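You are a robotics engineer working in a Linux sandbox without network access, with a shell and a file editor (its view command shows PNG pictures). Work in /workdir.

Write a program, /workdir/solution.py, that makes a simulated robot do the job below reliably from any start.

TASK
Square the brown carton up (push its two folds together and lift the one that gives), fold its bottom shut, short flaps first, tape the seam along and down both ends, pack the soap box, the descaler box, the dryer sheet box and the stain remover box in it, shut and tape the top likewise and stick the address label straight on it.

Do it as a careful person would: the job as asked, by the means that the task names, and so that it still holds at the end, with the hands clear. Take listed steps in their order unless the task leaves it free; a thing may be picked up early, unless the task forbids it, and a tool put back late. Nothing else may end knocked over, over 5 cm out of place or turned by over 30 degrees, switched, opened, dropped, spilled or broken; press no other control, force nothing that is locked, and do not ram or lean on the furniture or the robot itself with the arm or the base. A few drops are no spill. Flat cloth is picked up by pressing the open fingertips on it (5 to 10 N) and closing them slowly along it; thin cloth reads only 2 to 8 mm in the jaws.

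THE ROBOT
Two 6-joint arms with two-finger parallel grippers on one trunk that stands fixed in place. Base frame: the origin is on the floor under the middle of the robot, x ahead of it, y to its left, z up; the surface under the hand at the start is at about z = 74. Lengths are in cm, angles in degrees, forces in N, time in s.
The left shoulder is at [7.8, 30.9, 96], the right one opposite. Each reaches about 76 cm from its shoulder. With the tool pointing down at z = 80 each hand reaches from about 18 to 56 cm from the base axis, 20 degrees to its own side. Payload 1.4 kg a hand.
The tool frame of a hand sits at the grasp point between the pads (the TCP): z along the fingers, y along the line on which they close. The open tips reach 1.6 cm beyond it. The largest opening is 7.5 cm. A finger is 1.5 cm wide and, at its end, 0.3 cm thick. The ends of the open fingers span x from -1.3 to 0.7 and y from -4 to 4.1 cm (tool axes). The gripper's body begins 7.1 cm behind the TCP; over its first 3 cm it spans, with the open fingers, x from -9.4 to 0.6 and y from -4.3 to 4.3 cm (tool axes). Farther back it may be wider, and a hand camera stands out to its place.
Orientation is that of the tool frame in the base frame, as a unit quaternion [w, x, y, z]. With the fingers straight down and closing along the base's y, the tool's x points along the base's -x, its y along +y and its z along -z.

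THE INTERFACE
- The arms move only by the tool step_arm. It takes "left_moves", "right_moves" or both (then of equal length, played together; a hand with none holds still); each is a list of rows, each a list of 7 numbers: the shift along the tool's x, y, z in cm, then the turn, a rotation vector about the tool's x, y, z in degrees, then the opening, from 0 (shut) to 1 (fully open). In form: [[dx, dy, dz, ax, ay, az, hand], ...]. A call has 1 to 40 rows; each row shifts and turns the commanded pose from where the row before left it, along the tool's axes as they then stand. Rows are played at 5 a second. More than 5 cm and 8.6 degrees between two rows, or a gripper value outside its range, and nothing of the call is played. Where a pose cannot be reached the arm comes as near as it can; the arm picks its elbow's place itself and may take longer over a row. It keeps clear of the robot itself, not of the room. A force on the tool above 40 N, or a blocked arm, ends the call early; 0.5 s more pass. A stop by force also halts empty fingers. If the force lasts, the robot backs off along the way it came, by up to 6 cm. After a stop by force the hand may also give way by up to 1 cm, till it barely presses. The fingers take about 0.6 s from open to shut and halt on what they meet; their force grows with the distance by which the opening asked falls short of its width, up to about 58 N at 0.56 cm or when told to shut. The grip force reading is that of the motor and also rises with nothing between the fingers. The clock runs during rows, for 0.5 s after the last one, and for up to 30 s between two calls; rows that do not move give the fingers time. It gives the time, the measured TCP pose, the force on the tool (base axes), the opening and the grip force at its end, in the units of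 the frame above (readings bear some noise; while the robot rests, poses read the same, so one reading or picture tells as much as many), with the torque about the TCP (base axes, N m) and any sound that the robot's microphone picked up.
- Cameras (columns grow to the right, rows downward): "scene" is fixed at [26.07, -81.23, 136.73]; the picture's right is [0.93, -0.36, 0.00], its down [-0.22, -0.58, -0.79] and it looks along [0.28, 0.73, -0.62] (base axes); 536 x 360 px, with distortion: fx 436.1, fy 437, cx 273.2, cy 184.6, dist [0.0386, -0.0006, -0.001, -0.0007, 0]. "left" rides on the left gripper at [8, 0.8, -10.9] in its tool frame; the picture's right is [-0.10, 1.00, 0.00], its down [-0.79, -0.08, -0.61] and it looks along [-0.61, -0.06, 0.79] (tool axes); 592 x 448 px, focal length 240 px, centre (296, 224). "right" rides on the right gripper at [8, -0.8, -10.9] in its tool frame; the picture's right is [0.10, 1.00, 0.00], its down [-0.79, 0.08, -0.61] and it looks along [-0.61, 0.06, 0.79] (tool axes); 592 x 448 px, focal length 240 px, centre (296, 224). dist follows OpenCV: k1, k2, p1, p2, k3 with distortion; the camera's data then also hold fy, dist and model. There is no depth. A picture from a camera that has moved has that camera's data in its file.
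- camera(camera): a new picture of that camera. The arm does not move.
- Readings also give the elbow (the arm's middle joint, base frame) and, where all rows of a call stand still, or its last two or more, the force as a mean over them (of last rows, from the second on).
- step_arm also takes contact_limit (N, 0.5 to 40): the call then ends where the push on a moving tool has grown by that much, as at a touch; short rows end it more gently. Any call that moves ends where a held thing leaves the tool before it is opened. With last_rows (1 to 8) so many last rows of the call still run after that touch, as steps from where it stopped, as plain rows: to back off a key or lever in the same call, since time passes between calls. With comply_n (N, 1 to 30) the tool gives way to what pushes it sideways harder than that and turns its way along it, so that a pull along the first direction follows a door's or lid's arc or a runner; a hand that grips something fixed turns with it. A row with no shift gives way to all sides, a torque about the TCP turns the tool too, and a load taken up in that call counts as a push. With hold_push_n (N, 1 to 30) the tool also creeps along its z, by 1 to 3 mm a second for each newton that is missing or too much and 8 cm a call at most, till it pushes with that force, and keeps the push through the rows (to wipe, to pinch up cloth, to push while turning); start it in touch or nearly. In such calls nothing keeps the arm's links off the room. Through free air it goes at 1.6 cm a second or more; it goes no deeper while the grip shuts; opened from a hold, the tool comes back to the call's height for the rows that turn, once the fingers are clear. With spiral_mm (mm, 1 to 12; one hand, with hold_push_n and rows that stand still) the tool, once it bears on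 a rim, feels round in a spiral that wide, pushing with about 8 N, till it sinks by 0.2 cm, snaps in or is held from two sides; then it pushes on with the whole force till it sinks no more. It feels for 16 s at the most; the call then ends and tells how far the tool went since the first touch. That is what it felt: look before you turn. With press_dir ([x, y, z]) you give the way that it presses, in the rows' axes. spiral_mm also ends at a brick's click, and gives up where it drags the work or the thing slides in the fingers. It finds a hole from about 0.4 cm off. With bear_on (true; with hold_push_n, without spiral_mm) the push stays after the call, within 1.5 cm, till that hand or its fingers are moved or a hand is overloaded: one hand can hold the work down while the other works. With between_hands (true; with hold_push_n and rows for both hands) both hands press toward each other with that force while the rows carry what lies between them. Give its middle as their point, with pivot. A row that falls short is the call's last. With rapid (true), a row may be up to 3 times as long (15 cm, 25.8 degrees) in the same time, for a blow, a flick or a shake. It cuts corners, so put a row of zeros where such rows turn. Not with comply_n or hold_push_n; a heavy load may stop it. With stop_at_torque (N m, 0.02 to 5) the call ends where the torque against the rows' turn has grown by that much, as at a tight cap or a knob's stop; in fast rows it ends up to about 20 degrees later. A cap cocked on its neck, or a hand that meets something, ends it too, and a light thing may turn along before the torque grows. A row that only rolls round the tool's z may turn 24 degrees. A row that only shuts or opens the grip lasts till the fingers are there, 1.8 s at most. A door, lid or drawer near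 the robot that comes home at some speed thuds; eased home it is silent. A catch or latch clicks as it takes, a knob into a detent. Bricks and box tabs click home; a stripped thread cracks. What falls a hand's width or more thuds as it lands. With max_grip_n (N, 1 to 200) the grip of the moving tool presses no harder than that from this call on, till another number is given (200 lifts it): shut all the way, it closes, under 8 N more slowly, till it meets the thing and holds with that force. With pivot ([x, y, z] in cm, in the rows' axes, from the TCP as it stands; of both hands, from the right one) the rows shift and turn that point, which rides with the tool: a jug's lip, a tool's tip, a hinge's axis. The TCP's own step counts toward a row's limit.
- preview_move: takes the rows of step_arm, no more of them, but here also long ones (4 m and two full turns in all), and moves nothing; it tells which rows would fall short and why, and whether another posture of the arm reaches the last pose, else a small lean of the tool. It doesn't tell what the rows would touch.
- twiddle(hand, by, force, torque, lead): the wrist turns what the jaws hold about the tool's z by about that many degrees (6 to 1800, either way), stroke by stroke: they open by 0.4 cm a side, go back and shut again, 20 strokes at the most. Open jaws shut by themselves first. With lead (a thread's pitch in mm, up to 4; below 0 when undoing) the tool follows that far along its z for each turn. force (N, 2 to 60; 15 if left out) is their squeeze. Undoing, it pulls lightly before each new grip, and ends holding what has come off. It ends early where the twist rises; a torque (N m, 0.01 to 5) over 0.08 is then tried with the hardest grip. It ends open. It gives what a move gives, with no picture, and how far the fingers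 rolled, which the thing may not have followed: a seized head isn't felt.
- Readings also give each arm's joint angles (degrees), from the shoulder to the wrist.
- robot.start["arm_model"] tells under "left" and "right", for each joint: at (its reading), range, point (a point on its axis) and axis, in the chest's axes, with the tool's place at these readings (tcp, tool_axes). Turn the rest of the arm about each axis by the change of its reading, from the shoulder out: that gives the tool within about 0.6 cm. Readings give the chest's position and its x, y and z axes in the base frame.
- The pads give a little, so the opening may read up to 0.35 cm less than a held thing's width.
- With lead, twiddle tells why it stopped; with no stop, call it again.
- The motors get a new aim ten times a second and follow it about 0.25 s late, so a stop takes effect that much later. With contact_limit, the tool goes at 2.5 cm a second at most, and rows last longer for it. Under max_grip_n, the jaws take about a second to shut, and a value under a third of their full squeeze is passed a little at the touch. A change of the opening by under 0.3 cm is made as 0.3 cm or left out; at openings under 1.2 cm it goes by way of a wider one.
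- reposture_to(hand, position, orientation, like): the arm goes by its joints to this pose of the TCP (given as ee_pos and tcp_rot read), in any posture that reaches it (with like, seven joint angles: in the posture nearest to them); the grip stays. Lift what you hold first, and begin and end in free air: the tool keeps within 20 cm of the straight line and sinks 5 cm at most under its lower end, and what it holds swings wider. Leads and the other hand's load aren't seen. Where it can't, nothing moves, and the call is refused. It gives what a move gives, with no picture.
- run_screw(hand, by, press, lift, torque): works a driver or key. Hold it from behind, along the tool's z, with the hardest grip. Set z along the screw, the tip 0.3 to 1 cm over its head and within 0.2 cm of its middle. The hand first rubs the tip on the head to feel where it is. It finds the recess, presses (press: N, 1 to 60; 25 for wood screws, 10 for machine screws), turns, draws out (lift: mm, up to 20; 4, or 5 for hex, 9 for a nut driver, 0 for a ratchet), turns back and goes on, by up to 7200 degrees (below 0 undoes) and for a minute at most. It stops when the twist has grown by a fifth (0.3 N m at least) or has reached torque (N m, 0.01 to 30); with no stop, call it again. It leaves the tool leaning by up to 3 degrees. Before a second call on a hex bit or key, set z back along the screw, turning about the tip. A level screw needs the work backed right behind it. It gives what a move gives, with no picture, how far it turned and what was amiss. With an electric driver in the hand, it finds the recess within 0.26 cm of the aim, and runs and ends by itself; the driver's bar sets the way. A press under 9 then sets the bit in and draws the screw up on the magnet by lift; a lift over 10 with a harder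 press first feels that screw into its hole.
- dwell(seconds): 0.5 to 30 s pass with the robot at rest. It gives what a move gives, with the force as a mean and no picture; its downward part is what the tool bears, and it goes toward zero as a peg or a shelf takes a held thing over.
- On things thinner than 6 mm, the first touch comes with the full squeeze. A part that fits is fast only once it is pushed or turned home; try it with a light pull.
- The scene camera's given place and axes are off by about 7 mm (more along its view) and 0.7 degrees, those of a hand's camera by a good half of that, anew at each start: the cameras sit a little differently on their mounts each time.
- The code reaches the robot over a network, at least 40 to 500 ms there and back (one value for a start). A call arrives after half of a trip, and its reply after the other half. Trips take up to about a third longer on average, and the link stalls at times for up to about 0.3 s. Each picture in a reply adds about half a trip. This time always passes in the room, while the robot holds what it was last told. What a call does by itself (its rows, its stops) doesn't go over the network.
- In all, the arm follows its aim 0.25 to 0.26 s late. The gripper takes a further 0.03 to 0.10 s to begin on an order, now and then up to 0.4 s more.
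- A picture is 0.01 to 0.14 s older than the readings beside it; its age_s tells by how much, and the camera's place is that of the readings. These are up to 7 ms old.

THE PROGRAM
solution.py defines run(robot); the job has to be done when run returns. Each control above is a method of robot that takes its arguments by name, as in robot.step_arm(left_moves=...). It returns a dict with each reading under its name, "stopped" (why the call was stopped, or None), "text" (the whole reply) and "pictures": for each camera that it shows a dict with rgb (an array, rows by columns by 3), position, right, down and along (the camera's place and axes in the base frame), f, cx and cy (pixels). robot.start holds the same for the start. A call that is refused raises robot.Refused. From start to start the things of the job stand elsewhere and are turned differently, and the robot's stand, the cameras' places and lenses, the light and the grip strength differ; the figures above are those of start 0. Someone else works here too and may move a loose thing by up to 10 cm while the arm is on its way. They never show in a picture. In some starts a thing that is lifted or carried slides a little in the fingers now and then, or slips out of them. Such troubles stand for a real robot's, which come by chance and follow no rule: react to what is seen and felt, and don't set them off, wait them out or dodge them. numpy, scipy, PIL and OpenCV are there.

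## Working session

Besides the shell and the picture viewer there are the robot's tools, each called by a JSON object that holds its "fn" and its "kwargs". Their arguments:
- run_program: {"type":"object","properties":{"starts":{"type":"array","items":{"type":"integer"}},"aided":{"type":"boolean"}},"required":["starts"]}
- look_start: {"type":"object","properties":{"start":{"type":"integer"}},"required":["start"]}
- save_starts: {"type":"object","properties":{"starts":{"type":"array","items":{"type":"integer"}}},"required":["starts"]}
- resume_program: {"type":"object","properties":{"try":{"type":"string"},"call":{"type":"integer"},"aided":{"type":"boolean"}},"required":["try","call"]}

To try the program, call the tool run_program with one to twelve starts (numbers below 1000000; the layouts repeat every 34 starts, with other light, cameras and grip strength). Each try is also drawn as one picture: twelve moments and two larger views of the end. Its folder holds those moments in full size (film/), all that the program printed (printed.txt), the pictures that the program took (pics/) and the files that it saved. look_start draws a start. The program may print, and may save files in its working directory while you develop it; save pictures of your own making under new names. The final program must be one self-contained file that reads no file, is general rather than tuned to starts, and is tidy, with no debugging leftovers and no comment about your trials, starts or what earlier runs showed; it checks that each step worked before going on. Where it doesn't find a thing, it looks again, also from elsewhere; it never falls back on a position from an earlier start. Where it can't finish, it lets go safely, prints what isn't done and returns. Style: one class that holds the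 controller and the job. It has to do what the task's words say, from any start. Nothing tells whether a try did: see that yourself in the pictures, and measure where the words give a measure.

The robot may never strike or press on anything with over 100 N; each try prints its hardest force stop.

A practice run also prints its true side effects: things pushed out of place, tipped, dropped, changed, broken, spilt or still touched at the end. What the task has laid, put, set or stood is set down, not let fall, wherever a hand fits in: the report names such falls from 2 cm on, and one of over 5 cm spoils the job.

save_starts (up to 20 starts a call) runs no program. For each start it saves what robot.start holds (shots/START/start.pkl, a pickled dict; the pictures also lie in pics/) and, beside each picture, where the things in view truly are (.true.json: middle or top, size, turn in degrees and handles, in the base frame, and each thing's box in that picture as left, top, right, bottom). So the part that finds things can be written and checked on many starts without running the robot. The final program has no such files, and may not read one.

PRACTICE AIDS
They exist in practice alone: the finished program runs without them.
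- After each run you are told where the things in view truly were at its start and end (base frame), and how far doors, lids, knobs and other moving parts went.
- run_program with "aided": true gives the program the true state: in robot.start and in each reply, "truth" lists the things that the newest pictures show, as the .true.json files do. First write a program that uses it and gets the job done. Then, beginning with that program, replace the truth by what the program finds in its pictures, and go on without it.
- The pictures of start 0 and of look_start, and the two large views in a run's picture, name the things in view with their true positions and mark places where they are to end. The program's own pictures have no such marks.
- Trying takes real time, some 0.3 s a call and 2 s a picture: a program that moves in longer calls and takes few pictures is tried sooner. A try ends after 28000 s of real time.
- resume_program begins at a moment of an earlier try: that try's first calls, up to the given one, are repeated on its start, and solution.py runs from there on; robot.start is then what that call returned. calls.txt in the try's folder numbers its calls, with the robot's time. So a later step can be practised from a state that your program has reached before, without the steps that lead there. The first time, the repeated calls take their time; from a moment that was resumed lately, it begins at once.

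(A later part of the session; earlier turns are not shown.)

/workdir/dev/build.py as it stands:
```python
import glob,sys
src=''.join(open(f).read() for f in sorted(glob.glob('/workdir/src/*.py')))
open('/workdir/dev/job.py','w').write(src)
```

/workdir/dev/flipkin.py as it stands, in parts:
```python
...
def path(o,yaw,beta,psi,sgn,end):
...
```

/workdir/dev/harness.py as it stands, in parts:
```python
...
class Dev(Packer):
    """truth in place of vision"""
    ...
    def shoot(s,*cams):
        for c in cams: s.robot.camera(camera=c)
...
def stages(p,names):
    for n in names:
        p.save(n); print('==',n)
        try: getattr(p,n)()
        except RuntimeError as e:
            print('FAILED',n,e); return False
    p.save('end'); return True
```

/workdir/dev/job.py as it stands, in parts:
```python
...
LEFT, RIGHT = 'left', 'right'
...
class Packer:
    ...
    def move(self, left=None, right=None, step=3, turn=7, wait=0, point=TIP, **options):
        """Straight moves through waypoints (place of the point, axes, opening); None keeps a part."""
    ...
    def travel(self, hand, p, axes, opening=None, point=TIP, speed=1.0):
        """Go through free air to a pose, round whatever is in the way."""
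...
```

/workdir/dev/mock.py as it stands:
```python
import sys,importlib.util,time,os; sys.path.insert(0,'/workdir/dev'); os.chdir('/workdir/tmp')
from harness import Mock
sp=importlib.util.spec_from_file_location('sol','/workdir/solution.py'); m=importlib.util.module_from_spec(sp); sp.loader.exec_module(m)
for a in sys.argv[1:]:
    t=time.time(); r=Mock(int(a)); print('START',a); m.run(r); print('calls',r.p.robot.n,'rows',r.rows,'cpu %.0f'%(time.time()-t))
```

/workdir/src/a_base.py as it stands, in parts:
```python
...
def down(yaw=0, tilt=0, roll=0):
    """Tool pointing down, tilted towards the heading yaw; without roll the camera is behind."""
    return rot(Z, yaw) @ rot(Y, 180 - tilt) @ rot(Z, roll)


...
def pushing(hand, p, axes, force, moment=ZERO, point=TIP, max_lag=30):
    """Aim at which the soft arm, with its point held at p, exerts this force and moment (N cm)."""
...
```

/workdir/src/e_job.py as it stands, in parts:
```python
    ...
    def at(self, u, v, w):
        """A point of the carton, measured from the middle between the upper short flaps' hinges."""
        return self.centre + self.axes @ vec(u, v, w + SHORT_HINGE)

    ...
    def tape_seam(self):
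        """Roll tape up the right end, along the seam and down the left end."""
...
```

```bash
cd /workdir; cat src/e_job.py; cat dev/harness.py
```

```text
    # ------------------------------------------------------------------ the carton's state

    def set_carton(self, centre=None, axes=None, skew=None, upper=None, lower=None):
        """Note the carton's pose, its skew from square and the flap angles at its two ends."""
        for name, value in (('centre', centre), ('axes', axes), ('skew', skew), ('upper', upper), ('lower', lower)):
            if value is not None:
                setattr(self, name, value)
        high, low = (HALF_HIGH + 0.3 + FLAP * max(0, cos(min(flaps))) for flaps in (self.upper, self.lower))
        half = vec(HALF_LONG + 0.2 + HALF_SHORT * abs(sin(self.skew)), HALF_SHORT * cos(self.skew) + 0.3, (high + low) / 2)
        self.obstacles['carton'] = (self.centre + self.axes[:, 2] * (high - low) / 2, self.axes, half)

    def at(self, u, v, w):
        """A point of the carton, measured from the middle between the upper short flaps' hinges."""
        return self.centre + self.axes @ vec(u, v, w + SHORT_HINGE)

    def choose(self, hand, options, ignore=(), room=1.5):
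        """The cheapest of the options (cost, [(tip, axes, opening), ...], note) that is in reach and clear."""
        best, best_cost = None, np.inf
        for cost, poses, note in options:
            if cost >= best_cost:
                continue
            for p, axes, opening in poses:
                q, margin = inverse(hand, p - axes @ TIP, axes)
                if margin < 2:
                    cost = np.inf
                    break
                gap = self.clearance(hand, q, opening, ignore)
                cost += 0.1 * max(0, 15 - margin) + 3 * max(0, room - gap)**2
            if cost < best_cost:
                best, best_cost = note, cost
        return best, best_cost

    # ------------------------------------------------------------------ squaring up

    def square_up(self):
        for spread in (1.45, 1.0, 1.9, 0.6, 1.45, 2.3):
            if self.open_tube(spread):
                return
            self.find_flat_carton()
        raise RuntimeError('the folds did not give')

    def open_tube(self, spread):
        """Push the folds together, lift the right one and bend the creases past square."""
        frame = rot(Z, heading(self.axes[:, 0]) - 90)
        left_fold = vec(*self.centre[:2], TABLE) + 18 * frame[:, 1]

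        def place(x, y, z):
            return left_fold + frame @ vec(x, y, z)

        options = []
        for x in (0, -1.5, 1.5, -3, 3):
            for tilt in (35, 28, 42):
                for ahead in (0, 10, -10):
                    axes = frame @ rot(X, -tilt) @ down(0, ahead)
                    cost = 0.1 * abs(x) + 0.04 * abs(tilt - 35) + 0.05 * abs(ahead)
                    options.append((cost, [(place(x, y, 0.3), axes, 0) for y in (0, 1.5)], (x, axes)))
        choice, _ = self.choose(LEFT, options, ignore=('carton', 'table'))
        if choice is None:
            raise RuntimeError('the left fold is out of reach')
        x, left_axes = choice
        right_axes = frame @ rot(X, 25) @ down()
        corner = TIP + (spread / 2 + 0.3) * Y
        seam = (spread + 0.6) * sin(25)

        def left(y, force=ZERO):
            return pushing(LEFT, place(x, y, 0.2), left_axes, frame @ force - 3 * Z)

        def right(y, z, force):
            return pushing(RIGHT, place(x / 2, y, z), right_axes, frame @ force, point=corner)

        def both(lefts, rights, **options):
            rights = [(p + r @ (TIP - corner), r) for p, r in rights]
            return self.move(left=lefts, right=rights, **options)

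        self.travel(LEFT, place(x, 1.5, 6), left_axes, 0)
        self.travel(RIGHT, place(x / 2, -37.7, 6), right_axes, spread / 7.5, corner)
        both([(place(x, 1.5, 1.2), left_axes), left(1.5)], [right(-37.7, seam + 1, ZERO), right(-37.7, seam, -3 * Z)], step=1)
        both([left(0.2, -3 * Y)], [right(-36, seam, 3 * Y - 2 * Z)], step=0.5, wait=2)
        contact = frame.T @ (self.tip(RIGHT, corner) - left_fold)
        start = frame.T @ (self.tip(LEFT) - left_fold)
        span = norm(contact - start)
        if not 35 < span < 37.6:
            self.leave_folds()
            return False

        def arc(angle, force, radius=15):
            p = contact + vec(0, 15 - radius * cos(angle), radius * sin(angle) - 15 * sin(2))
            return p[1], p[2], force * (start - p) * vec(0, 1, 1) / norm(start - p)

        steps = [(2, 12), (2, 27), (6, 27), (12, 27), (20, 22), (32, 15)]
        for part in (steps[:2], steps[2:4], steps[4:]):
            both([left(start[1], -(force - 2) * Y) for _, force in part], [right(*arc(*s)) for s in part], step=1, wait=2)
        if norm(self.tip(RIGHT, corner) - self.tip(LEFT)) > span - 0.6:
            both([left(start[1], -5 * Y)], [right(*arc(2, 5))], step=1)
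            self.leave_folds()
            return False
        steps = [(45, 8), (60, 4), (75, 2), (90, 1), (105, 1), (118, 1)]
        both([left(start[1], -force * Y) for _, force in steps], [right(*arc(a, f, 14.5)) for a, f in steps], step=1.2, wait=1)
        self.move(left=[(place(x, 5, 6), left_axes), (place(x, 15, 15), left_axes)])
        both(None, [right(*arc(a, 0, 14)[:2], -3 * Z) for a in (126, 134, 140)], step=1, wait=10)
        both(None, [right(*arc(a, 0, 14.8)) for a in range(130, 59, -10)], step=1.5)
        self.set_carton(place(0, -11.5, HALF_SHORT + 0.15), skew=10)
        self.see_carton()
        return True

    def leave_folds(self):
        outward = self.axes[:, 0]
        self.move(left=[(self.tip(LEFT) + outward, None), (self.tip(LEFT) + outward + 8 * Z, None)],
                  right=[(self.tip(RIGHT) - outward, None), (self.tip(RIGHT) - outward + 8 * Z, None)], step=1.5)

    def bring_to_work_spot(self):
        """Slide the lying tube, held low between the fingertips, to the free part of the table."""
        yaw, centre = heading(self.axes[:, 0]), vec(*self.centre[:2], TABLE)
        centre = centre + self.axes[:, 0] * HALF_SHORT * sin(self.skew)
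        goal = vec(self.spot[0] + 1, self.spot[1], TABLE)

        def holds(t, out, force):
            frame = rot(Z, yaw + (FOLD_YAW - yaw) * t)
            middle = centre + (goal - centre) * t + 1.5 * Z
            tools = {LEFT: (1, frame @ rot(Y, 38) @ down(-90)), RIGHT: (-1, frame @ rot(Y, -48) @ down(-90))}
            return {hand: (*pushing(hand, middle + frame @ X * side * (HALF_LONG + 0.3 + out) + Z * out, axes,
                                    -frame @ X * side * force), 0) for hand, (side, axes) in tools.items()}

        def go(*states, **options):
            way = [holds(*state) for state in states]
            self.move(**{hand: [w[hand] for w in way] for hand in OTHER}, **options)

        for hand, (p, axes, _) in holds(0, 5, 0).items():
            self.travel(hand, p, axes, 0)
        go((0, 1.5, 0), (0, 0, 0), (0, 0, 5), step=1, wait=1)
        go(*[(t, 0, 5) for t in (0.25, 0.5, 0.75, 1)], step=1.5, turn=4, wait=1)
        go((1, 0, 0), (1, 1.5, 0), (1, 6, 0), step=1.5)
        axes = rot(Z, FOLD_YAW) @ rot(X, -90)
        self.set_carton(goal - axes[:, 0] * HALF_SHORT * sin(self.skew) + Z * (self.centre[2] - TABLE), axes)
        self.see_carton()

    def stand_up(self):
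        """Lift the lying tube by its upper bottom flap and stand it on its other end."""
        frame = rot(Z, heading(self.axes[:, 0]) - 90)
        reach = HALF_HIGH + FLAP
        pivot = vec(*self.centre[:2], TABLE) + frame @ vec(reach, -5 - HALF_SHORT * sin(self.skew), 0)
        edge = vec(-2 * reach, 0, 2 * HALF_SHORT * cos(self.skew) - 0.2)

        def tool(pitch):
            return frame @ rot(Y, pitch - 90) @ down(90, 33)

        def scoop(pitch):
            opening = 1 - pitch / 50
            return (pivot + frame @ (rot(Y, pitch) @ edge + rot(Y, 45) @ vec(3.7, 0, 3.75 * opening)), tool(45), opening)

        first = scoop(0)[0] - 1.2 * Z
        self.travel(LEFT, self.at(24, -8, 0), down(-70, 50), 1)
        self.travel(RIGHT, first - 8 * tool(45)[:, 2] + Z, tool(45), 1)
        self.move(right=[(first - 6 * tool(45)[:, 2], None), (first, None)], step=1.5)
        self.move(right=[scoop(pitch) for pitch in range(5, 46, 5)], step=2, wait=1)
        self.grip(RIGHT, 0)
        if not 0.15 < self.gap(RIGHT) < 0.6:
            raise RuntimeError('the flap was missed')
        held = scoop(45)[0]
        end = vec(self.spot[0] + HALF_SHORT, self.spot[1] - 5, TABLE + 2 * reach - 3.7)
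        self.move(right=[(held + vec(-3, 0, 2), tool(53)), (end + vec(-2, 0, 3.5), tool(75)),
                         (end + 1.5 * Z, down(FOLD_YAW, 33))], step=1.5, turn=4, wait=1)
        self.move(right=(end, None), step=1, wait=1)
        self.set_carton(vec(*self.spot, TABLE + reach) + Y * HALF_SHORT * sin(self.skew), rot(Z, FOLD_YAW))
        self.see_carton()

    # ------------------------------------------------------------------ folding

    def fold(self, hand, hinge, inward, tool, end, hold, force=2.5, ease=9.5):
        """Push a flap over with the fingertips, following it round, while the other hand holds the carton.

        tool(angle) gives the hand's axes and its place along the hinge, hold(angle) the other hand's
        place, axes and moment. Easing off now and then lets a flap that rubs square the tube.
        """
        other, along, radius, pad = OTHER[hand], np.cross(Z, inward), 5.9, 0.5
        angle = eased = stalls = radial_fix = side_fix = 0
        hold_fix = ZERO

        def ray(a):
            return inward * sin(a) + Z * cos(a)

        def aim(a, push):
            p = hinge + ray(a) * radius - ray(a + 90) * pad + along * side
            goal, r = pushing(hand, p, axes, push, max_lag=9)
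            return p, (goal + ray(a) * radial_fix + along * side_fix, r, 0)

        while angle < end - 4:
            target = min(end, angle + (10 if angle < 30 else 18))
            axes, side = tool(target)
            push = force * ray((angle + target) / 2 + 90)
            p, goal = aim(target, push)
            held, held_axes, moment = hold(target)
            reaction = -push * vec(1, 1, 0)
            p_other, r_other = pushing(other, held, held_axes, reaction - 2 * Z, np.cross(p - held, reaction) + moment)
            ways = {hand: goal, other: (p_other + hold_fix, r_other, 0)}
            if not self.move(**ways, step=1.2, turn=5, wait=1):
                force -= 3
            drift = (self.tip(other) - held) * vec(1, 1, 0)
            hold_fix = hold_fix - 0.6 * drift
            d = self.tip(hand) - hinge - drift
            found_radius = np.sqrt(max(1, (d @ inward)**2 + d[2]**2 - pad**2))
            found = heading((d[2], d @ inward)) + heading((found_radius, pad))
            force = np.clip(force + 2 * np.radians(target - found) * radius, 0, 12)
            radial_fix = np.clip(radial_fix + 0.6 * (radius - found_radius), -1.5, 1.5)
            side_fix += 0.5 * (side - d @ along)
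            stalls = stalls + 1 if found < angle + 3 else 0
            angle = max(found, 0)
            if stalls >= 6:
                return False
            if force > ease and angle > max(30, eased + 8):
                eased, force = angle, force - 2
                self.move(**{**ways, hand: aim(angle, 2 * inward)[1]}, step=2, wait=2)
        return True

    def far_flap_grip(self, angle, u=6.5):
        """Where the left hand pinches the far flap, near its left end."""
        flap = self.axes @ rot(X, -angle)
        return self.at(0, -7.5, 0.35) + flap @ vec(u, -0.15, 4), flap @ down(180, 69)

    def fold_flaps(self):
        """Fold the short flaps, then crease the long ones over them. The right hand holds the far flap."""
        if self.skew:
            self.set_carton(self.centre + self.axes @ vec(-sin(self.skew), 1 - cos(self.skew), 0) * HALF_SHORT)
        g, at = self.axes, self.at
        u, v = g[:, 0], g[:, 1]
        held = (self.aim[RIGHT][0] + self.aim[RIGHT][1] @ TIP, self.aim[RIGHT][1], ZERO)

        def left_tool(a):
            return g @ down(200, np.interp(a, (25, 70), (52, 33))), np.interp(a, (58, 90), (5.5, 3.2))

        self.travel(LEFT, at(18, -4, 7), left_tool(0)[0], 0)
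        self.move(left=pushing(LEFT, at(11.3 + 2 * sin(self.skew), -5.5, 5.9), left_tool(0)[0], -u), step=1.2, wait=1)
        if not self.fold(LEFT, at(HALF_LONG, 0, 0), -u, left_tool, 125, lambda a: held):
            raise RuntimeError('the left flap stuck')
        self.move(left=[(at(7, 1, 3), left_tool(0)[0]), (at(15, 0, 7), None)], right=held[:2])
        self.set_carton(skew=0, upper=(69, 0, 0, 0))

        self.move(left=[(*self.far_flap_grip(0, 15), 0.6), self.far_flap_grip(0)], wait=1)
        self.move(left=(None, None, 0), right=(None, None, 0.5), wait=3)
        if not 0.15 < self.gap(LEFT) < 0.6:
            raise RuntimeError('the far flap was missed')

        def right_tool(a):
            return (g @ down(np.interp(a, (40, 80), (-30, -8)), np.interp(a, (25, 70), (50, 36))),
                    np.interp(a, (40, 90), (-3, 0.6)))

        self.move(right=[(held[0] + 2 * Z - u, g @ down(-15, 30)), (held[0] + 5 * Z - 3 * u, g @ down(-35, 35)),
                         (at(-14, -4, 8.5), g @ down(-35, 50), 0), (at(-11.8, -3, 5.9), None)])
        if not self.fold(RIGHT, at(-HALF_LONG, 0, 0), u, right_tool, 112, lambda a: (*self.far_flap_grip(0), ZERO)):
            raise RuntimeError('the right flap stuck')

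        def roll(angle, moment):
            return pushing(LEFT, *self.far_flap_grip(angle), -4 * Z, -u * moment)

        def press(along, height, force=0):
            return pushing(RIGHT, at(along, 0.6, height), g @ down(-8, 36), -force * Z)

        def near_tool(a):
            return g @ down(-75, np.interp(a, (30, 80), (50, 35))), 0

        def giving_way(a):
            angle = np.interp(a, (35, 65), (64, 42))
            return (*self.far_flap_grip(angle), -u * (angle - 35))

        # The far flap, tipped a little, keeps the right flap down while the left one is pressed.
        self.move(left=roll(15, 30), step=1, turn=4, wait=1)
        self.move(right=[press(-5.5, 3.5), press(5, 3.5), press(5, -0.5, 6)], step=2, wait=1)
        self.move(left=roll(47, 45), step=1, turn=4, wait=1)
        self.move(right=[press(5, 3), (at(0, 2, 9), g @ down(-30, 40))], step=2)
        self.move(left=roll(64, 42), right=[(at(-2, 10, 10), near_tool(0)[0]), (at(-3, 9, 6.5), None)], turn=4)
        if not self.fold(RIGHT, at(-3, 7.5, 0.35), -v, near_tool, 88, giving_way, force=4, ease=20):
            raise RuntimeError('the near flap stuck')
        self.move(left=self.far_flap_grip(36), right=[(at(-3, 2, 2), near_tool(90)[0]), (at(-3, 5, 6), None), (at(-3, 8, 9), None)])
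        self.set_carton(upper=(86, 86, 36, 44))

    def turn_for_taping(self):
        """Turn the carton by its far flap, so that each hand has its own side of the seam."""
        self.travel(RIGHT, vec(self.spot[0] - 6, self.spot[1] - 20, 99), down(20, 35), 1)
        start, yaw = self.centre, heading(self.axes[:, 0])
        goal = vec(self.spot[0] + 1, self.spot[1], start[2])
        way = []
        for t in (0.25, 0.5, 0.75, 1):
            self.set_carton(start + (goal - start) * t, rot(Z, yaw + (TAPE_YAW - yaw) * t))
            way.append(self.far_flap_grip(36))
        self.move(left=way, step=1.5, turn=4, wait=2)
        self.grip(LEFT, 0.4)
        self.move(left=[self.far_flap_grip(36, 14), (self.at(18, -6, 8), None)])
        self.see_carton()

    # ------------------------------------------------------------------ taping

    def set_gun(self, origin, yaw):
        self.gun = (vec(*origin[:2], TABLE + GUN_HEIGHT), yaw)
        self.obstacles['gun'] = (self.gun[0] + rot(Z, yaw) @ GUN_MIDDLE, rot(Z, yaw), vec(15.5, 6.5, GUN_HEIGHT))

    def gun_grasp(self, grip):
        frame = rot(Z, self.gun[1])
        return self.gun[0] + frame @ grip[0], frame @ grip[1]

    def grasp_gun(self, grip):
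        p, axes = self.gun_grasp(grip)
        self.travel(RIGHT, p - 10 * axes[:, 2], axes, 1)
        self.see_gun()
        p, axes = self.gun_grasp(grip)
        self.move(right=[(p - 6 * axes[:, 2], axes), (p, None)], step=1.5, wait=1)
        self.grip(RIGHT, 0)
        if not 1.7 < self.gap(RIGHT) < 2.7:
            raise RuntimeError('the tape gun was missed')

    def release_gun(self):
        self.grip(RIGHT, 1)
        self.move(right=(self.tip(RIGHT) - 10 * self.aim[RIGHT][1][:, 2], None))

    def turn_gun(self, origin, yaw):
        """Slide the gun, lying on the table, to this pose."""
        self.grasp_gun(GUN_TURNING_GRIP)
        start, start_yaw = self.gun
        middles = [o + rot(Z, a) @ GUN_MIDDLE for o, a in (self.gun, (origin, yaw))]
        way = []
        for t in (0, 1 / 3, 2 / 3, 1):
            a = start_yaw + (yaw - start_yaw) * t
            self.set_gun(middles[0] + (middles[1] - middles[0]) * t - rot(Z, a) @ GUN_MIDDLE, a)
            p, axes = self.gun_grasp(GUN_TURNING_GRIP)
            way.append(pushing(RIGHT, p + 0.2 * Z, axes, 3 * Z, rot(Z, a) @ (-20 * Y)))
        self.move(right=way + [self.gun_grasp(GUN_TURNING_GRIP)], step=1, turn=4, wait=1)
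        self.release_gun()

    def gun_aim(self, roller, gun_axes, force=ZERO, borne=1):
        """Aim for the roller of the held gun; the hand bears this share of its weight."""
        axes = gun_axes @ self.held_gun.T
        weight = Z * GUN_WEIGHT * borne
        return pushing(RIGHT, roller, axes, force + weight, np.cross(gun_axes @ (GUN_MASS_CENTRE - ROLLER), weight), self.roller)

    def take_gun(self):
        origin, yaw = self.gun
        for turn in range(0, 70, 3):
            frame = rot(Z, yaw + turn)
            place = origin + (rot(Z, yaw) - frame) @ GUN_MIDDLE
            axes = frame @ GUN_GRIP[1]
            if inverse(RIGHT, place + frame @ GUN_GRIP[0] - axes @ TIP, axes)[1] > (12 if turn else 5):
                break
        if turn:
            self.turn_gun(place, yaw + turn)
        self.grasp_gun(GUN_GRIP)
        self.held_gun = GUN_GRIP[1].T
        self.roller = self.held_gun @ (ROLLER - GUN_GRIP[0]) + TIP
        frame = rot(Z, self.gun[1])
        lying = self.gun[0] + frame @ ROLLER
        self.move(right=[self.gun_aim(lying + Z * z, frame) for z in (2, 12)], point=self.roller, step=2)
        del self.obstacles['gun']
        self.load[RIGHT] = np.column_stack([(GUN_BALLS[:, :3] - ROLLER) @ self.held_gun.T + self.roller, GUN_BALLS[:, 3]])

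    def put_gun_down(self):
        frame = rot(Z, self.gun[1])
        lying = self.gun[0] + frame @ ROLLER
        self.travel(RIGHT, *self.gun_aim(lying + 12 * Z, frame), point=self.roller, speed=0.7)
        self.move(right=self.gun_aim(lying + 2 * Z, frame), point=self.roller, step=2)
        self.move(right=[self.gun_aim(lying + 0.5 * Z, frame), self.gun_aim(lying, frame, borne=0)], point=self.roller, step=0.5, wait=2)
        self.load[RIGHT] = np.zeros((0, 4))
        self.set_gun(*self.gun)
        self.release_gun()

    def tape_seam(self):
        """Roll tape up the right end, along the seam and down the left end."""
        self.take_gun()
        wall = HALF_LONG + 1.45

        def roller(u, w, lean, along=0, onto=0):
            return self.gun_aim(self.at(u, 0, LID + w), working_gun(heading(self.axes[:, 0]), lean),
                                self.axes[:, 0] * along - Z * onto)

        def run(*way):
            self.move(right=[roller(*w) for w in way], point=self.roller, step=0.7, wait=1)

        self.travel(RIGHT, *roller(-wall - 5, -4, 10), point=self.roller, speed=0.7)
        across = self.axes @ down(180, 55)
        self.travel(LEFT, self.at(8, 0, 10), across, 1)
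        self.move(left=[(self.at(6, 0, 6.6), None), (self.at(6, 0, 3.6), None),
                        (*pushing(LEFT, self.at(6, 0, 0.9), across, -14 * Z), 0.45)], step=1, wait=2)
        self.set_carton(upper=SHUT)
        self.see_carton()
        run((-wall - 0.3, -4, 10), (-wall, -4, 10, 3), (-wall, -4, 10, 3), (-wall, -4, 10, 3))
        run((-wall, -2, 20, 3), (-wall, 0, 25, 2), (-wall, 2.2, 30))
        run((-9.5, 2.2, 30), (-9.5, 1.3, 30, 0, 4), (-5, 1.3, 30, 1, 6))
        beside = self.axes @ down(132, 60, -60)
        self.move(left=[(self.at(6, 0, 2.1), across), (self.at(8, -2, 4.6), None, 0),
                        (self.at(8, -8, 4.6), beside), (self.at(7, -6, 2.6), None)], step=2)
        self.move(left=pushing(LEFT, self.at(7, -6, 0.8), beside, -10 * Z), step=1, wait=1)
        run((2, 1.3, 42, 1, 6), (9, 1.3, 48, 1, 6))
        run((11, 1.3, 48, 0, 4), (wall, 0.6, 48, -2, 2))
        run((wall, -1, 48, -3), (wall, -3, 48, -3))
        run((wall, -5, 48, -3))
        run((wall + 2, -5, 48), (wall + 9, -4, 42))
        run((wall + 7, 2, 40), (wall - 2, 5, 35))
        self.move(left=[(self.at(7, -6, 2.6), beside), (self.at(12, -10, 6), None)])
        self.put_gun_down()
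"""Development harness: logging, checkpoints, truth in place of vision, mock robot."""
import sys,os,pickle,glob,time,traceback,inspect
sys.path.insert(0,'/workdir/dev')
import job
from job import *
np.set_printoptions(precision=1,suppress=True,linewidth=220)
SKIP=('robot','reading','T','random')
def carton_truth(T,lastn=None):
    M={'':(0,-7.6,0),'back wall':(0,7.6,0),'left wall':(10.65,0,0),'right wall':(-10.65,0,0)}
    for e,k in(('bottom',-1),('top',1)):
        M.update({f'front {e} flap':(0,-7.5,5.05*k),f'back {e} flap':(0,7.5,5.05*k),f'left {e} flap':(10.6,0,4.7*k),f'right {e} flap':(-10.6,0,4.7*k)})
    ns=[t['n'] for n,t in T.items() if n.startswith('brown carton') and 'inside' not in n]
    ok=[k for k in ns if ns.count(k)>=4]
    if not ok: return None
    nn=max(ok); a,b=[],[]
    for k,m in M.items():
        t=T.get(('brown carton '+k).strip())
        if t and t['n']>=nn: a.append(m); b.append(t['pivot'] if 'flap' in k else t['centre'])
    a,b=np.array(a),np.array(b); sh0=0
    for k,f in(('left wall',1),('right wall',1),('back wall',-1)):
        t=T.get('brown carton '+k)
        if t and t['n']>=nn: sh0=np.radians(t['now']-90)*f
    def model(sh): q=a.copy(); q[:,0]+=a[:,1]*np.sin(sh); q[:,1]*=np.cos(sh); return q
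    q=model(sh0); R0=Rotation.align_vectors(b-b.mean(0),q-q.mean(0))[0]
    res=lambda x:np.r_[(x[3:6]+Rotation.from_rotvec(x[:3]).apply(model(x[6]))-b).ravel(),(x[6]-sh0)*(30 if sh0 else .05)]
    x=least_squares(res,np.r_[R0.as_rotvec(),b.mean(0),sh0]).x; R=Rotation.from_rotvec(x[:3]).as_matrix()
    fl={''.join(w[0] if w!='bottom' else 'B' for w in n.split()[2:-1]):t['now'] for n,t in sorted(T.items()) if t['n']>=nn and n.endswith('flap')}
    return x[3:6],R,-np.degrees(x[6]),fl,nn
class Proxy:
    def __init__(s,robot,n=0):
        s.r=robot; s.n=n; s.start=robot.start; s.T={}; s.Refused=robot.Refused; s.note(robot.start); s.mock=type(robot).__name__=='Mock'; s.t0=time.time()
    def note(s,r):
        for t in r.get('truth',[]): s.T[t['name']]=dict(t,n=s.n)
    def carton(s):
        c=carton_truth(s.T)
        if c is None or c[4]!=s.n: return ''
        p,R,sk,fl,_=c
        return f' C{p} y{heading(R[:,0]):.0f} uz{np.degrees(np.arcsin(R[2,0])):.0f} w{heading((np.cross(R[:,0],Z)@R[:,2],R[2,2])):.0f} sk{sk:.0f} '+' '.join(f'{k}{v:.0f}' for k,v in fl.items() if abs(v)>2.5 and not 86.5<v<92)
    def where(s):
        return '/'.join(f'{f.function}:{f.lineno}' for f in inspect.stack(0)[2:] if f.filename.endswith('job.py') and f.function not in('play','move','run','<lambda>','work'))[:60]
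    def camera(s,camera):
        r=s.r.camera(camera=camera); s.n+=1; s.note(r)
        if not s.mock:
            with open('shots.pkl','ab') as o: pickle.dump(dict(n=s.n,camera=camera,where=s.where(),T=s.T,state=s.p.state(),reading={k:v for k,v in s.p.reading.items() if k not in('pictures','truth')},pic=r['pictures'][camera]),o)
        return r
    def step_arm(s,**kw):
        p=s.p; warn=''
        for h in OTHER:
            if h+'_moves' in kw:
                m=inverse(h,*p.aim[h][:2])
                if m[1]<3: warn+=f' !!{h} margin {m[1]:.0f} {m[0]}'
                if s.mock:
                    c=p.clearance(h,m[0],p.aim[h][2],ignore=list(p.obstacles)+['table'])
                    if c<0:
                        a,ra=p.balls(h,m[0],p.aim[h][2]); b,rb=p.balls(OTHER[h],p.joints(OTHER[h]),p.aim[OTHER[h]][2])
                        D=norm(a[:,None]-b[None])-ra[:,None]-rb; i,j=np.unravel_index(D.argmin(),D.shape)
                        warn+=f' !!{h} arms {D.min():.1f} ball {i}/{len(a)} {a[i]} vs {j}/{len(b)} trunk {min((box_distance(a,t)-ra).min() for t in TRUNK):.1f}'
        r=s.r.step_arm(**kw); s.n+=1; s.note(r); old=p.reading; p.reading=r
        o=f'#{s.n} {s.where()}'
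        for h in OTHER:
            if h+'_moves' in kw: o+=f' {h[0].upper()}{p.tip(h)} e{norm(p.pose(h)[0]-p.aim[h][0]):.1f} F{norm(p.force(h)):.0f} g{p.gap(h):.2f}'
        extra={k:v for k,v in r.items() if not k.startswith(('left_','right_','chest')) and k not in('t','text','truth','pictures','arm_model','stops so far') and 'joints allow' not in k and v}
        if not s.mock:
            print(o+s.carton()+warn,str(extra)[:200] if extra else '')
            with open('log.pkl','ab') as f: pickle.dump((s.n,dict(p.aim),{k:v for k,v in r.items() if k!='pictures'}),f)
        elif warn: print(o+warn)
        return r
class Mock:
    mock=True
    class Refused(Exception): pass
    def __init__(s,n):
        from viz import truth
        s.start=pickle.load(open(f'/workdir/shots/{n%34}/start.pkl','rb')); s.start['truth']=list(truth(n).values()); s.rows=0
    def step_arm(s,**k):
        r={a:b for a,b in s.start.items() if a not in('truth','pictures')}; r['stopped']=None
        for h in OTHER:
            p,R,g=s.p.aim[h]; q=Rotation.from_matrix(R).as_quat(); r[h+'_ee_pos']=list(p); r[h+'_tcp_rot']=[q[3],*q[:3]]
            for row in k.get(h+'_moves',[]):
                assert norm(row[:3])<=5 and norm(row[3:6])<=8.6,row
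        s.rows+=max(len(k.get(h+'_moves',[])) for h in OTHER)
        return r
    def camera(s,camera): return {'pictures':s.start['pictures']}
class Dev(Packer):
    """truth in place of vision"""
    def __init__(s,robot,load=None):
        px=Proxy(robot); px.p=s
        if px.mock: robot.p=s
        Packer.__init__(s,px)
        if load:
            d=pickle.load(open(load,'rb')); px.n=d.pop('n'); T=d.pop('T'); px.T={**T,**{k:dict(v,n=px.n) for k,v in px.T.items()}} if not px.mock else T
            r=d.pop('reading'); s.__dict__.update(d)
            if px.mock or 'left_ee_pos' not in s.reading: s.reading=r
    def state(s): return {k:v for k,v in s.__dict__.items() if k not in SKIP}
    def save(s,name):
        if s.robot.mock: return
        pickle.dump(dict(s.state(),n=s.robot.n,T=s.robot.T,reading={k:v for k,v in s.reading.items() if k!='pictures'}),open(f'{name}.pkl','wb')); print('CKPT',name,'call',s.robot.n)
    def shoot(s,*cams):
        for c in cams: s.robot.camera(camera=c)
    def see_carton(s,*a,**k):
        if s.robot.mock: return
        if s.pictures: s.shoot('scene')
        p,R,sk,fl,n=carton_truth(s.robot.T)
        if n<s.robot.n-1: print('   stale truth',n)
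        for flip in (np.diag([1,1,1]),np.diag([1,-1,-1]),np.diag([-1,-1,1]),np.diag([-1,1,-1])):
            if np.trace(s.axes.T@R@flip)>2: break
        R=R@flip; yaw=heading(R[:,0]); sk=sk*(-flip[0,0]*flip[1,1])
        print('   saw carton off',p-s.centre,'yaw %.1f skew %.1f->%.1f'%(yaw-heading(s.axes[:,0]),s.skew,sk))
        s.set_carton(p,rot(Z,yaw-heading(s.axes[:,0]))@s.axes,sk)
    pictures=False
    def see_gun(s,*a,**k):
        if s.robot.mock: return
        s.shoot('right'); t=s.robot.T.get('red tape gun')
        if t and t['n']==s.robot.n:
            print('   saw gun off',vec(*t['handles'][0])-s.gun[0],t['yaw']-s.gun[1]); s.set_gun(t['handles'][0],t['yaw'])
    def gap(s,h):
        if not s.robot.mock: return Packer.gap(s,h)
        f=inspect.stack(0)[1].function
        return 2.2 if 'gun' in f else 0.3
    def fold(s,hand,hinge,inward,tool,end,hold,**k):
        return Packer.fold(s,hand,hinge,inward,tool,end,hold,**k)
def stages(p,names):
    for n in names:
        p.save(n); print('==',n)
        try: getattr(p,n)()
        except RuntimeError as e:
            print('FAILED',n,e); return False
    p.save('end'); return True
```

View /workdir/start0/pics/000_scene.png

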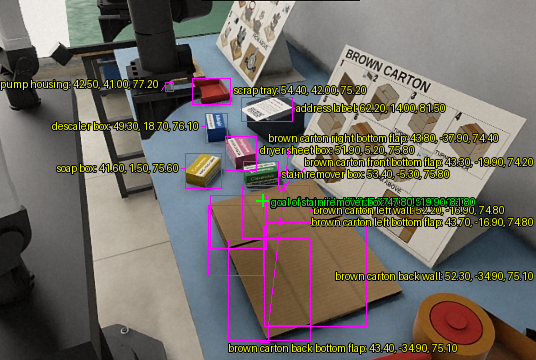

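```bash
cd /workdir; ls runs | tail -8; ls runs/054_start3 runs/054_start3/pics; cat dev/out.sh; cat runs/054_start3/printed.txt | cut -c1-260 | head -40
```

```text
047_start3
048_start3
049_start3
050_start3
051_start3
052_start3
053_start3
054_start3
runs/054_start3:
calls.txt
end.pkl
film
film.png
log.pkl
pics
printed.txt
shots.pkl
solution.py
tape_seam.pkl
turn_for_taping.pkl

runs/054_start3/pics:
147_scene.json
147_scene.png
149_right.json
149_right.png
157_right.json
157_right.png
167_scene.json
167_scene.png
191_left.json
191_left.png
192_scene.json
192_scene.png
#!/bin/bash
# print the log of the newest run (or of the given ones)
cd /workdir/runs; d=${1:-$(ls -d */ | tail -1)}; grep -v '^truly' $d/printed.txt | cut -c1-${2:-230}
CKPT turn_for_taping call 106
== turn_for_taping
#107 travel:283/turn_for_taping:563 R[ 35.2 -39.9  99. ] e0.2 F1 g7.50 C[ 41.  -16.9  86.7] y91 uz0 w-90 sk-0 bB37 fB44 lB86 
#108 turn_for_taping:570 L[ 42.  -11.6  95. ] e0.1 F1 g0.27 C[ 42.2 -20.4  86.6] y127 uz0 w-90 sk-0 bB39 fB44 lB86 
#109 grip:214/turn_for_taping:571 L[ 42.1 -11.6  95. ] e0.1 F1 g2.95 C[ 42.2 -20.4  86.6] y127 uz0 w-90 sk-0 bB36 fB44 lB86 
#110 turn_for_taping:572 L[35.8 -2.2 99.3] e0.2 F2 g2.95 C[ 42.2 -20.4  86.6] y127 uz0 w-90 sk-0 bB36 fB44 lB86 
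   saw carton off [ 0.2 -0.4  0. ] yaw -0.9 skew 0.0->-0.2
CKPT tape_seam call 111
== tape_seam
#112 travel:283/grasp_gun:587/turn_gun:601/take_gun:628/tape_seam R[ 37.1 -44.5  83.5] e0.6 F4 g7.50 C[ 42.2 -20.5  86.6] y127 uz-0 w-90 sk-0 bB36 fB44 lB86 
   saw gun off [0. 0. 0.] 0.0
#114 grasp_gun:590/turn_gun:601/take_gun:628/tape_seam:650 R[ 42.2 -43.5  75. ] e0.2 F2 g7.50 C[ 42.2 -20.5  86.6] y127 uz-0 w-90 sk-0 bB36 fB44 lB86 
#115 grip:214/grasp_gun:591/turn_gun:601/take_gun:628/tape_seam:6 R[ 42.4 -43.6  75.1] e0.2 F2 g2.18 C[ 42.2 -20.5  86.6] y127 uz-0 w-90 sk-0 bB36 fB44 lB86 
#116 turn_gun:610/take_gun:628/tape_seam:650 R[ 44.8 -46.2  75.1] e0.3 F2 g2.18 C[ 42.2 -20.5  86.6] y127 uz-0 w-90 sk-0 bB36 fB44 lB86 
#117 grip:214/release_gun:596/turn_gun:611/take_gun:628/tape_seam R[ 44.8 -46.   75.1] e0.3 F1 g7.48 C[ 42.2 -20.5  86.6] y127 uz-0 w-90 sk-0 bB36 fB44 lB86 
#118 release_gun:597/turn_gun:611/take_gun:628/tape_seam:650 R[ 40.7 -49.6  82.7] e0.6 F1 g7.48 C[ 42.2 -20.5  86.6] y127 uz-0 w-90 sk-0 bB36 fB44 lB86 
#119 travel:283/grasp_gun:587/take_gun:629/tape_seam:650 R[ 43.2 -47.3  84.6] e0.3 F3 g7.48 C[ 42.2 -20.5  86.6] y127 uz-0 w-90 sk-0 bB36 fB44 lB86 
   saw gun off [0.  0.1 0. ] -1.0
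#121 grasp_gun:590/take_gun:629/tape_seam:650 R[ 46.  -45.   75.2] e0.3 F1 g7.48 C[ 42.2 -20.5  86.6] y127 uz-0 w-90 sk-0 bB36 fB44 lB86 
#122 grip:214/grasp_gun:591/take_gun:629/tape_seam:650 R[ 45.9 -44.9  74.9] e0.1 F1 g2.20 C[ 42.2 -20.5  86.6] y127 uz-0 w-90 sk-0 bB36 fB44 lB86 
#123 take_gun:634/tape_seam:650 R[ 46.  -44.8  86.8] e2.4 F5 g2.18 C[ 42.2 -20.5  86.6] y127 uz-0 w-90 sk-0 bB36 fB44 lB86 
#124 travel:283/tape_seam:660 R[ 54.3 -37.8 104.6] e3.3 F5 g2.18 C[ 42.2 -20.5  86.6] y127 uz-0 w-90 sk-0 bB36 fB44 lB86 
#125 travel:283/tape_seam:660 R[ 54.4 -33.  106.2] e3.6 F4 g2.18 C[ 42.2 -20.5  86.6] y127 uz-0 w-90 sk-0 bB36 fB44 lB86 
#126 travel:283/tape_seam:662 L[ 37.4 -13.9 101.5] e0.2 F4 g7.50 C[ 42.2 -20.5  86.6] y127 uz-0 w-90 sk-0 bB36 fB44 lB86 
#127 tape_seam:663 L[ 40.2 -16.4  95.3] e16.8 F2 g3.28 C[ 42.  -21.1  86.6] y129 uz-0 w-90 sk0 bB64 fB55 {'stopped': 'stopped in row 26 (left hand): the arm was blocked (hand on something outside); the commanded pose is now the measured one', 'stopped in row 2
   saw carton off [-0.2 -0.7  0. ] yaw 1.9 skew -0.2->0.1
#129 tape_seam:667 R[ 51.1 -29.8 104. ] e4.6 F6 g2.18 C[ 41.  -20.7  86.6] y127 uz0 w-90 sk1 bB64 fB54 
#130 tape_seam:668 R[ 47.9 -25.  109.8] e6.0 F4 g2.18 C[ 40.9 -20.7  86.6] y127 uz0 w-90 sk1 bB64 fB53 
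#131 tape_seam:669 R[ 44.9 -22.4 109.6] e4.9 F10 g2.27 C[ 40.3 -20.7  86.8] y124 uz-1 w-90 sk-0 bB65 fB52 
#132 tape_seam:671 L[ 41.2 -10.9  95.2] e1.9 F10 g0.00 C[41.6 -7.7 87.4] y105 uz-0 w-101 sk0 bB54 fB40 
#133 tape_seam:673 L[ 39.8 -10.1  90.7] e5.2 F15 g0.00 C[41.9 -7.  86.6] y108 uz-0 w-90 sk1 fB48 
#134 tape_seam:674 R[ 29.9  -3.2 105.4] e1.7 F6 g2.18 C[41.9 -7.  86.6] y108 uz-0 w-90 sk1 fB48 
#135 tape_seam:675 R[ 29.1  -2.2 106.9] e1.2 F4 g2.18 C[41.9 -7.  86.6] y108 uz-0 w-90 sk1 fB48 
#136 tape_seam:676 R[ 29.2  -2.7 104.2] e1.3 F3 g2.18 C[41.9 -7.  86.6] y108 uz-0 w-90 sk1 fB48 
#137 tape_seam:677 R[ 29.   -2.7 102.1] e1.4 F5 g2.18 C[41.9 -7.  86.6] y108 uz-0 w-90 sk1 fB48 
#138 tape_seam:678 R[ 24.2   4.7 105.4] e1.0 F5 g2.18 C[41.9 -7.  86.6] y108 uz-0 w-90 sk1 fB48 
#139 tape_seam:679 R[ 33.5  -6.  114.2] e2.3 F4 g2.18 C[41.9 -7.  86.6] y108 uz-0 w-90 sk1 fB48 
#140 tape_seam:680 L[41.4 -5.  95.4] e2.0 F3 g0.00 C[42.7 -3.6 86.6] y108 uz0 w-90 sk1 bB54 fB46 
#141 travel:283/put_gun_down:641/tape_seam:681 R[ 56.5 -42.8 125.5] e9.7 F8 g2.18 C[42.7 -3.6 86.6] y108 uz0 w-90 sk1 bB54 fB46 
#142 travel:283/put_gun_down:641/tape_seam:681 R[ 42.5 -44.1  84.7] e6.2 F4 g2.18 C[42.7 -3.6 86.6] y108 uz0 w-90 sk1 bB54 fB46 
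```

```bash
cd /workdir; python - <<'E'
import re
s=open('src/e_job.py').read()
s=s.replace("across = self.axes @ down(180, 55)","across = self.axes @ down(180, 42)")
s=s.replace("(*pushing(LEFT, self.at(6, 0, 0.9), across, -14 * Z), 0.45)]","(*pushing(LEFT, self.at(6, 0, 0.9), across, -13 * Z, max_lag=11), 0.4)]")
s=s.replace("self.move(left=pushing(LEFT, self.at(7, -6, 0.8), beside, -10 * Z), step=1, wait=1)","self.move(left=pushing(LEFT, self.at(7, -6, 0.8), beside, -10 * Z, max_lag=11), step=1, wait=1)")
open('src/e_job.py','w').write(s)
E
python dev/build.py
cat > solution.py <<'E'
import sys; sys.path.insert(0,'/workdir/dev')
from harness import *
def run(robot):
    p=Dev(robot,'/workdir/runs/054_start3/tape_seam.pkl'); p.pictures=True
    stages(p,['tape_seam'])
    p.travel(LEFT,p.at(26,0,0),p.axes@down(180,50),1); p.shoot('left','scene')
E
python dev/mock.py 3; cat runs/054_start3/calls.txt | sed -n 105,120p | cut -c1-150
```

```text
START 3
== tape_seam
calls 146 rows 446 cpu 1
105 204.3 s step_arm
106 206.2 s step_arm
107 210.7 s step_arm
108 214.1 s step_arm
109 215.5 s step_arm
110 217.1 s step_arm
111 217.2 s camera
112 218.9 s step_arm
113 219.0 s camera
114 221.2 s step_arm
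115 224.2 s step_arm
116 227.9 s step_arm
117 229.5 s step_arm
118 230.9 s step_arm
119 237.2 s step_arm
120 237.3 s camera
```

{"fn": "resume_program", "kwargs": {"try": "054_start3", "call": 111, "aided": true}}

```text
start 3: the program ran to its end; ended at 328 s after 38 calls; force stops 0; side effects: none; picture: runs/055_start3/film.png
truly, at the start (base frame, cm): brown carton middle [42.4, -1.5, 74.2], turned -90.0 degrees; soap box middle [29.6, 16.2, 75.6], turned 169.0 degrees; brown carton inside top [37.9, -1.5, 81.8], turned -90.0 degrees; descaler box middle [44.7, 35.2, 76.1], turned 68.0 degrees; dryer sheet box middle [46.5, 22.9, 75.8], turned 116.0 degrees; stain remover box middle [57.9, 13.4, 75.8], turned -13.0 degrees; address label middle [56.9, 25.5, 81.5], turned -90.0 degrees; brown carton back bottom flap middle [33.5, -16.5, 75.1], turned to 0.0 degrees (shut 90.0, open 0.0); brown carton front bottom flap middle [33.5, -1.5, 74.2], turned to 0.0 degrees (shut 90.0, open 0.0); brown carton left bottom flap middle [33.9, 1.5, 74.8], turned to 0.0 degrees (shut 90.0, open 0.0); brown carton right bottom flap middle [33.9, -19.5, 74.4], turned to -0.0 degrees (shut 90.0, open 0.0); brown carton back wall middle [42.4, -16.5, 75.1], turned to 178.0 degrees (shut 90.0, open 0.0); brown carton left wall middle [42.4, 1.5, 74.8], turned to 2.0 degrees (shut 90.0, open 0.0); brown carton right wall middle [42.4, -19.5, 74.4], turned to 2.0 degrees (shut 90.0, open 0.0); brown carton back top flap middle [51.3, -16.5, 75.1], turned to 0.0 degrees (shut 90.0, open 0.0); brown carton front top flap middle [51.3, -1.5, 74.2], turned to 0.0 degrees (shut 90.0, open 0.0)
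truly, at the end (base frame, cm): brown carton middle [35.9, -24.2, 86.6], turned -54.0 degrees; stain remover box middle [58.2, 14.2, 75.8], turned -23.0 degrees; red tape gun middle [47.5, -41.1, 76.9], turned 42.0 degrees; brown carton left wall middle [35.8, -11.1, 86.6], turned to 89.9 degrees (shut 90.0, open 0.0); brown carton right wall middle [48.4, -28.3, 86.6], turned to 89.9 degrees (shut 90.0, open 0.0); brown carton right top flap middle [48.4, -28.3, 78.2], turned to -0.0 degrees (shut 90.0, open 0.0); brown carton left bottom flap middle [38.1, -14.1, 91.3], turned to 90.0 degrees (shut 90.0, open 0.0); brown carton left top flap middle [35.9, -11.1, 78.2], turned to 1.3 degrees (shut 90.0, open 0.0); brown carton front top flap middle [35.9, -24.3, 77.8], turned to -0.8 degrees (shut 90.0, open 0.0); brown carton front bottom flap middle [39.0, -22.0, 91.7], turned to 90.3 degrees (shut 90.0, open 0.0); brown carton back bottom flap middle [45.2, -17.4, 91.7], turned to 90.3 degrees (shut 90.0, open 0.0); brown carton back wall middle [48.3, -15.1, 86.6], turned to 90.1 degrees (shut 90.0, open 0.0); brown carton back top flap middle [48.2, -15.2, 77.8], turned to 1.5 degrees (shut 90.0, open 0.0)
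truly, parts that move: brown carton back bottom flap turns from 90 (shut) to 0 (open) degrees: 0 at the start, 0 to 90.3 on the way, 90.3 at the end; brown carton front bottom flap turns from 90 (shut) to 0 (open) degrees: 0 at the start, 0 to 90.3 on the way, 90.3 at the end; brown carton left bottom flap turns from 90 (shut) to 0 (open) degrees: 0 at the start, 0 to 90 on the way, 90 at the end; brown carton right bottom flap turns from 90 (shut) to 0 (open) degrees: -0 at the start, -0 to 90 on the way, 90 at the end; brown carton back wall turns from 90 (shut) to 0 (open) degrees: 178 at the start, 89.6 to 178 on the way, 90.1 at the end; brown carton left wall turns from 90 (shut) to 0 (open) degrees: 2 at the start, 2 to 90.4 on the way, 89.9 at the end; brown carton right wall turns from 90 (shut) to 0 (open) degrees: 2 at the start, 2 to 90.4 on the way, 89.9 at the end; brown carton back top flap turns from 90 (shut) to 0 (open) degrees: 0 at the start, 0 to 1.5 on the way, 1.5 at the end
 101.4] e0.5 F4 g7.50 C[ 42.2 -20.5  86.6] y127 uz-0 w-90 sk-0 bB36 fB44 lB86 
#127 tape_seam:663 L[ 39.1 -15.1  92.6] e10.7 F13 g3.09 C[ 42.  -20.6  86.6] y127 uz-0 w-90 sk0  
   saw carton off [-0.2 -0.2 -0. ] yaw 0.4 skew -0.2->0.0
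#129 tape_seam:667 R[ 51.2 -29.1 106.4] e2.7 F7 g2.18 C[ 42.  -20.6  86.6] y127 uz0 w-90 sk0  
#130 tape_seam:668 R[ 47.4 -24.  111.5] e4.4 F4 g2.18 C[ 42.  -20.6  86.6] y127 uz0 w-90 sk0  {'heard': 'rip'}
#131 tape_seam:669 R[ 43.1 -18.6 110.9] e2.6 F3 g2.18 C[ 42.  -20.6  86.6] y128 uz0 w-90 sk0  {'heard': 'rip, rip'}
#132 tape_seam:671 L[ 39.  -15.3  93.2] e6.1 F1 g3.02 C[ 42.  -20.6  86.6] y128 uz0 w-90 sk0  {'left hand out of reach, approached as far as the arm can': 'row 5 (row 5: the arm would meet the other arm; short by 1.3 cm and 2.0 degrees)'}
#133 tape_seam:673 L[ 41.3 -12.3  92.8] e7.4 F14 g0.00 C[ 42.8 -20.1  86.6] y126 uz0 w-90 sk0 ft-3 {'heard': 'rip'}
#134 tape_seam:674 R[ 31.3  -3.1 107.9] e1.0 F2 g2.18 C[ 42.7 -19.9  86.8] y126 uz-1 w-90 sk0 ft-3 {'heard': 'rip, rip, rip, rip'}
#135 tape_seam:675 R[ 29.9  -2.1 107.2] e0.8 F3 g2.18 C[ 42.6 -19.8  86.8] y126 uz-1 w-90 sk0 ft-3 
#136 tape_seam:676 R[ 30.5  -3.  106.2] e1.2 F4 g2.18 C[ 42.6 -19.8  86.8] y126 uz-1 w-90 sk0 ft-3 
#137 tape_seam:677 R[ 30.7  -2.9 104.9] e2.0 F6 g2.24 C[ 42.8 -20.   86.6] y126 uz0 w-90 sk0 ft-3 
#138 tape_seam:678 R[ 25.1   4.7 103.8] e1.6 F4 g2.20 C[ 42.7 -19.9  86.7] y126 uz-0 w-90 sk0 ft-3 {'heard': 'snap'}
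#139 tape_seam:679 R[ 32.9  -5.2 113.8] e2.6 F5 g2.20 C[ 42.7 -19.9  86.8] y126 uz-1 w-90 sk0 ft-3 
#140 tape_seam:680 L[41.2 -4.2 95.2] e2.5 F3 g0.00 C[ 42.1 -19.7  86.6] y126 uz0 w-90 sk0  
#141 travel:283/put_gun_down:641/tape_seam:681 R[ 48.8 -49.8  92.1] e2.6 F6 g2.18 C[ 42.1 -19.7  86.6] y126 uz-0 w-90 sk0  
#142 travel:283/put_gun_down:641/tape_seam:681 R[ 46.1 -45.   87.2] e2.1 F4 g2.18 C[ 42.1 -19.7  86.6] y126 uz-0 w-90 sk0  
#143 put_gun_down:642/tape_seam:681 R[ 46.1 -44.9  77.4] e1.9 F5 g2.18 C[ 42.1 -19.7  86.6] y126 uz-0 w-90 sk0  
#144 put_gun_down:643/tape_seam:681 R[ 45.9 -45.   75. ] e0.2 F2 g2.18 C[ 42.1 -19.7  86.6] y126 uz-0 w-90 sk0  
#145 grip:214/release_gun:596/put_gun_down:646/tape_seam:681 R[ 45.9 -45.   75.1] e0.3 F1 g7.45 C[ 42.1 -19.7  86.6] y126 uz-0 w-90 sk0  
#146 release_gun:597/put_gun_down:646/tape_seam:681 R[ 43.4 -47.1  84.1] e0.4 F1 g7.45 C[ 42.1 -19.7  86.6] y126 uz-0 w-90 sk0  
CKPT end call 146
#147 travel:283 L[24.8  1.6 90.9] e2.0 F1 g7.50 C[ 42.1 -19.7  86.6] y126 uz-0 w-90 sk0
```

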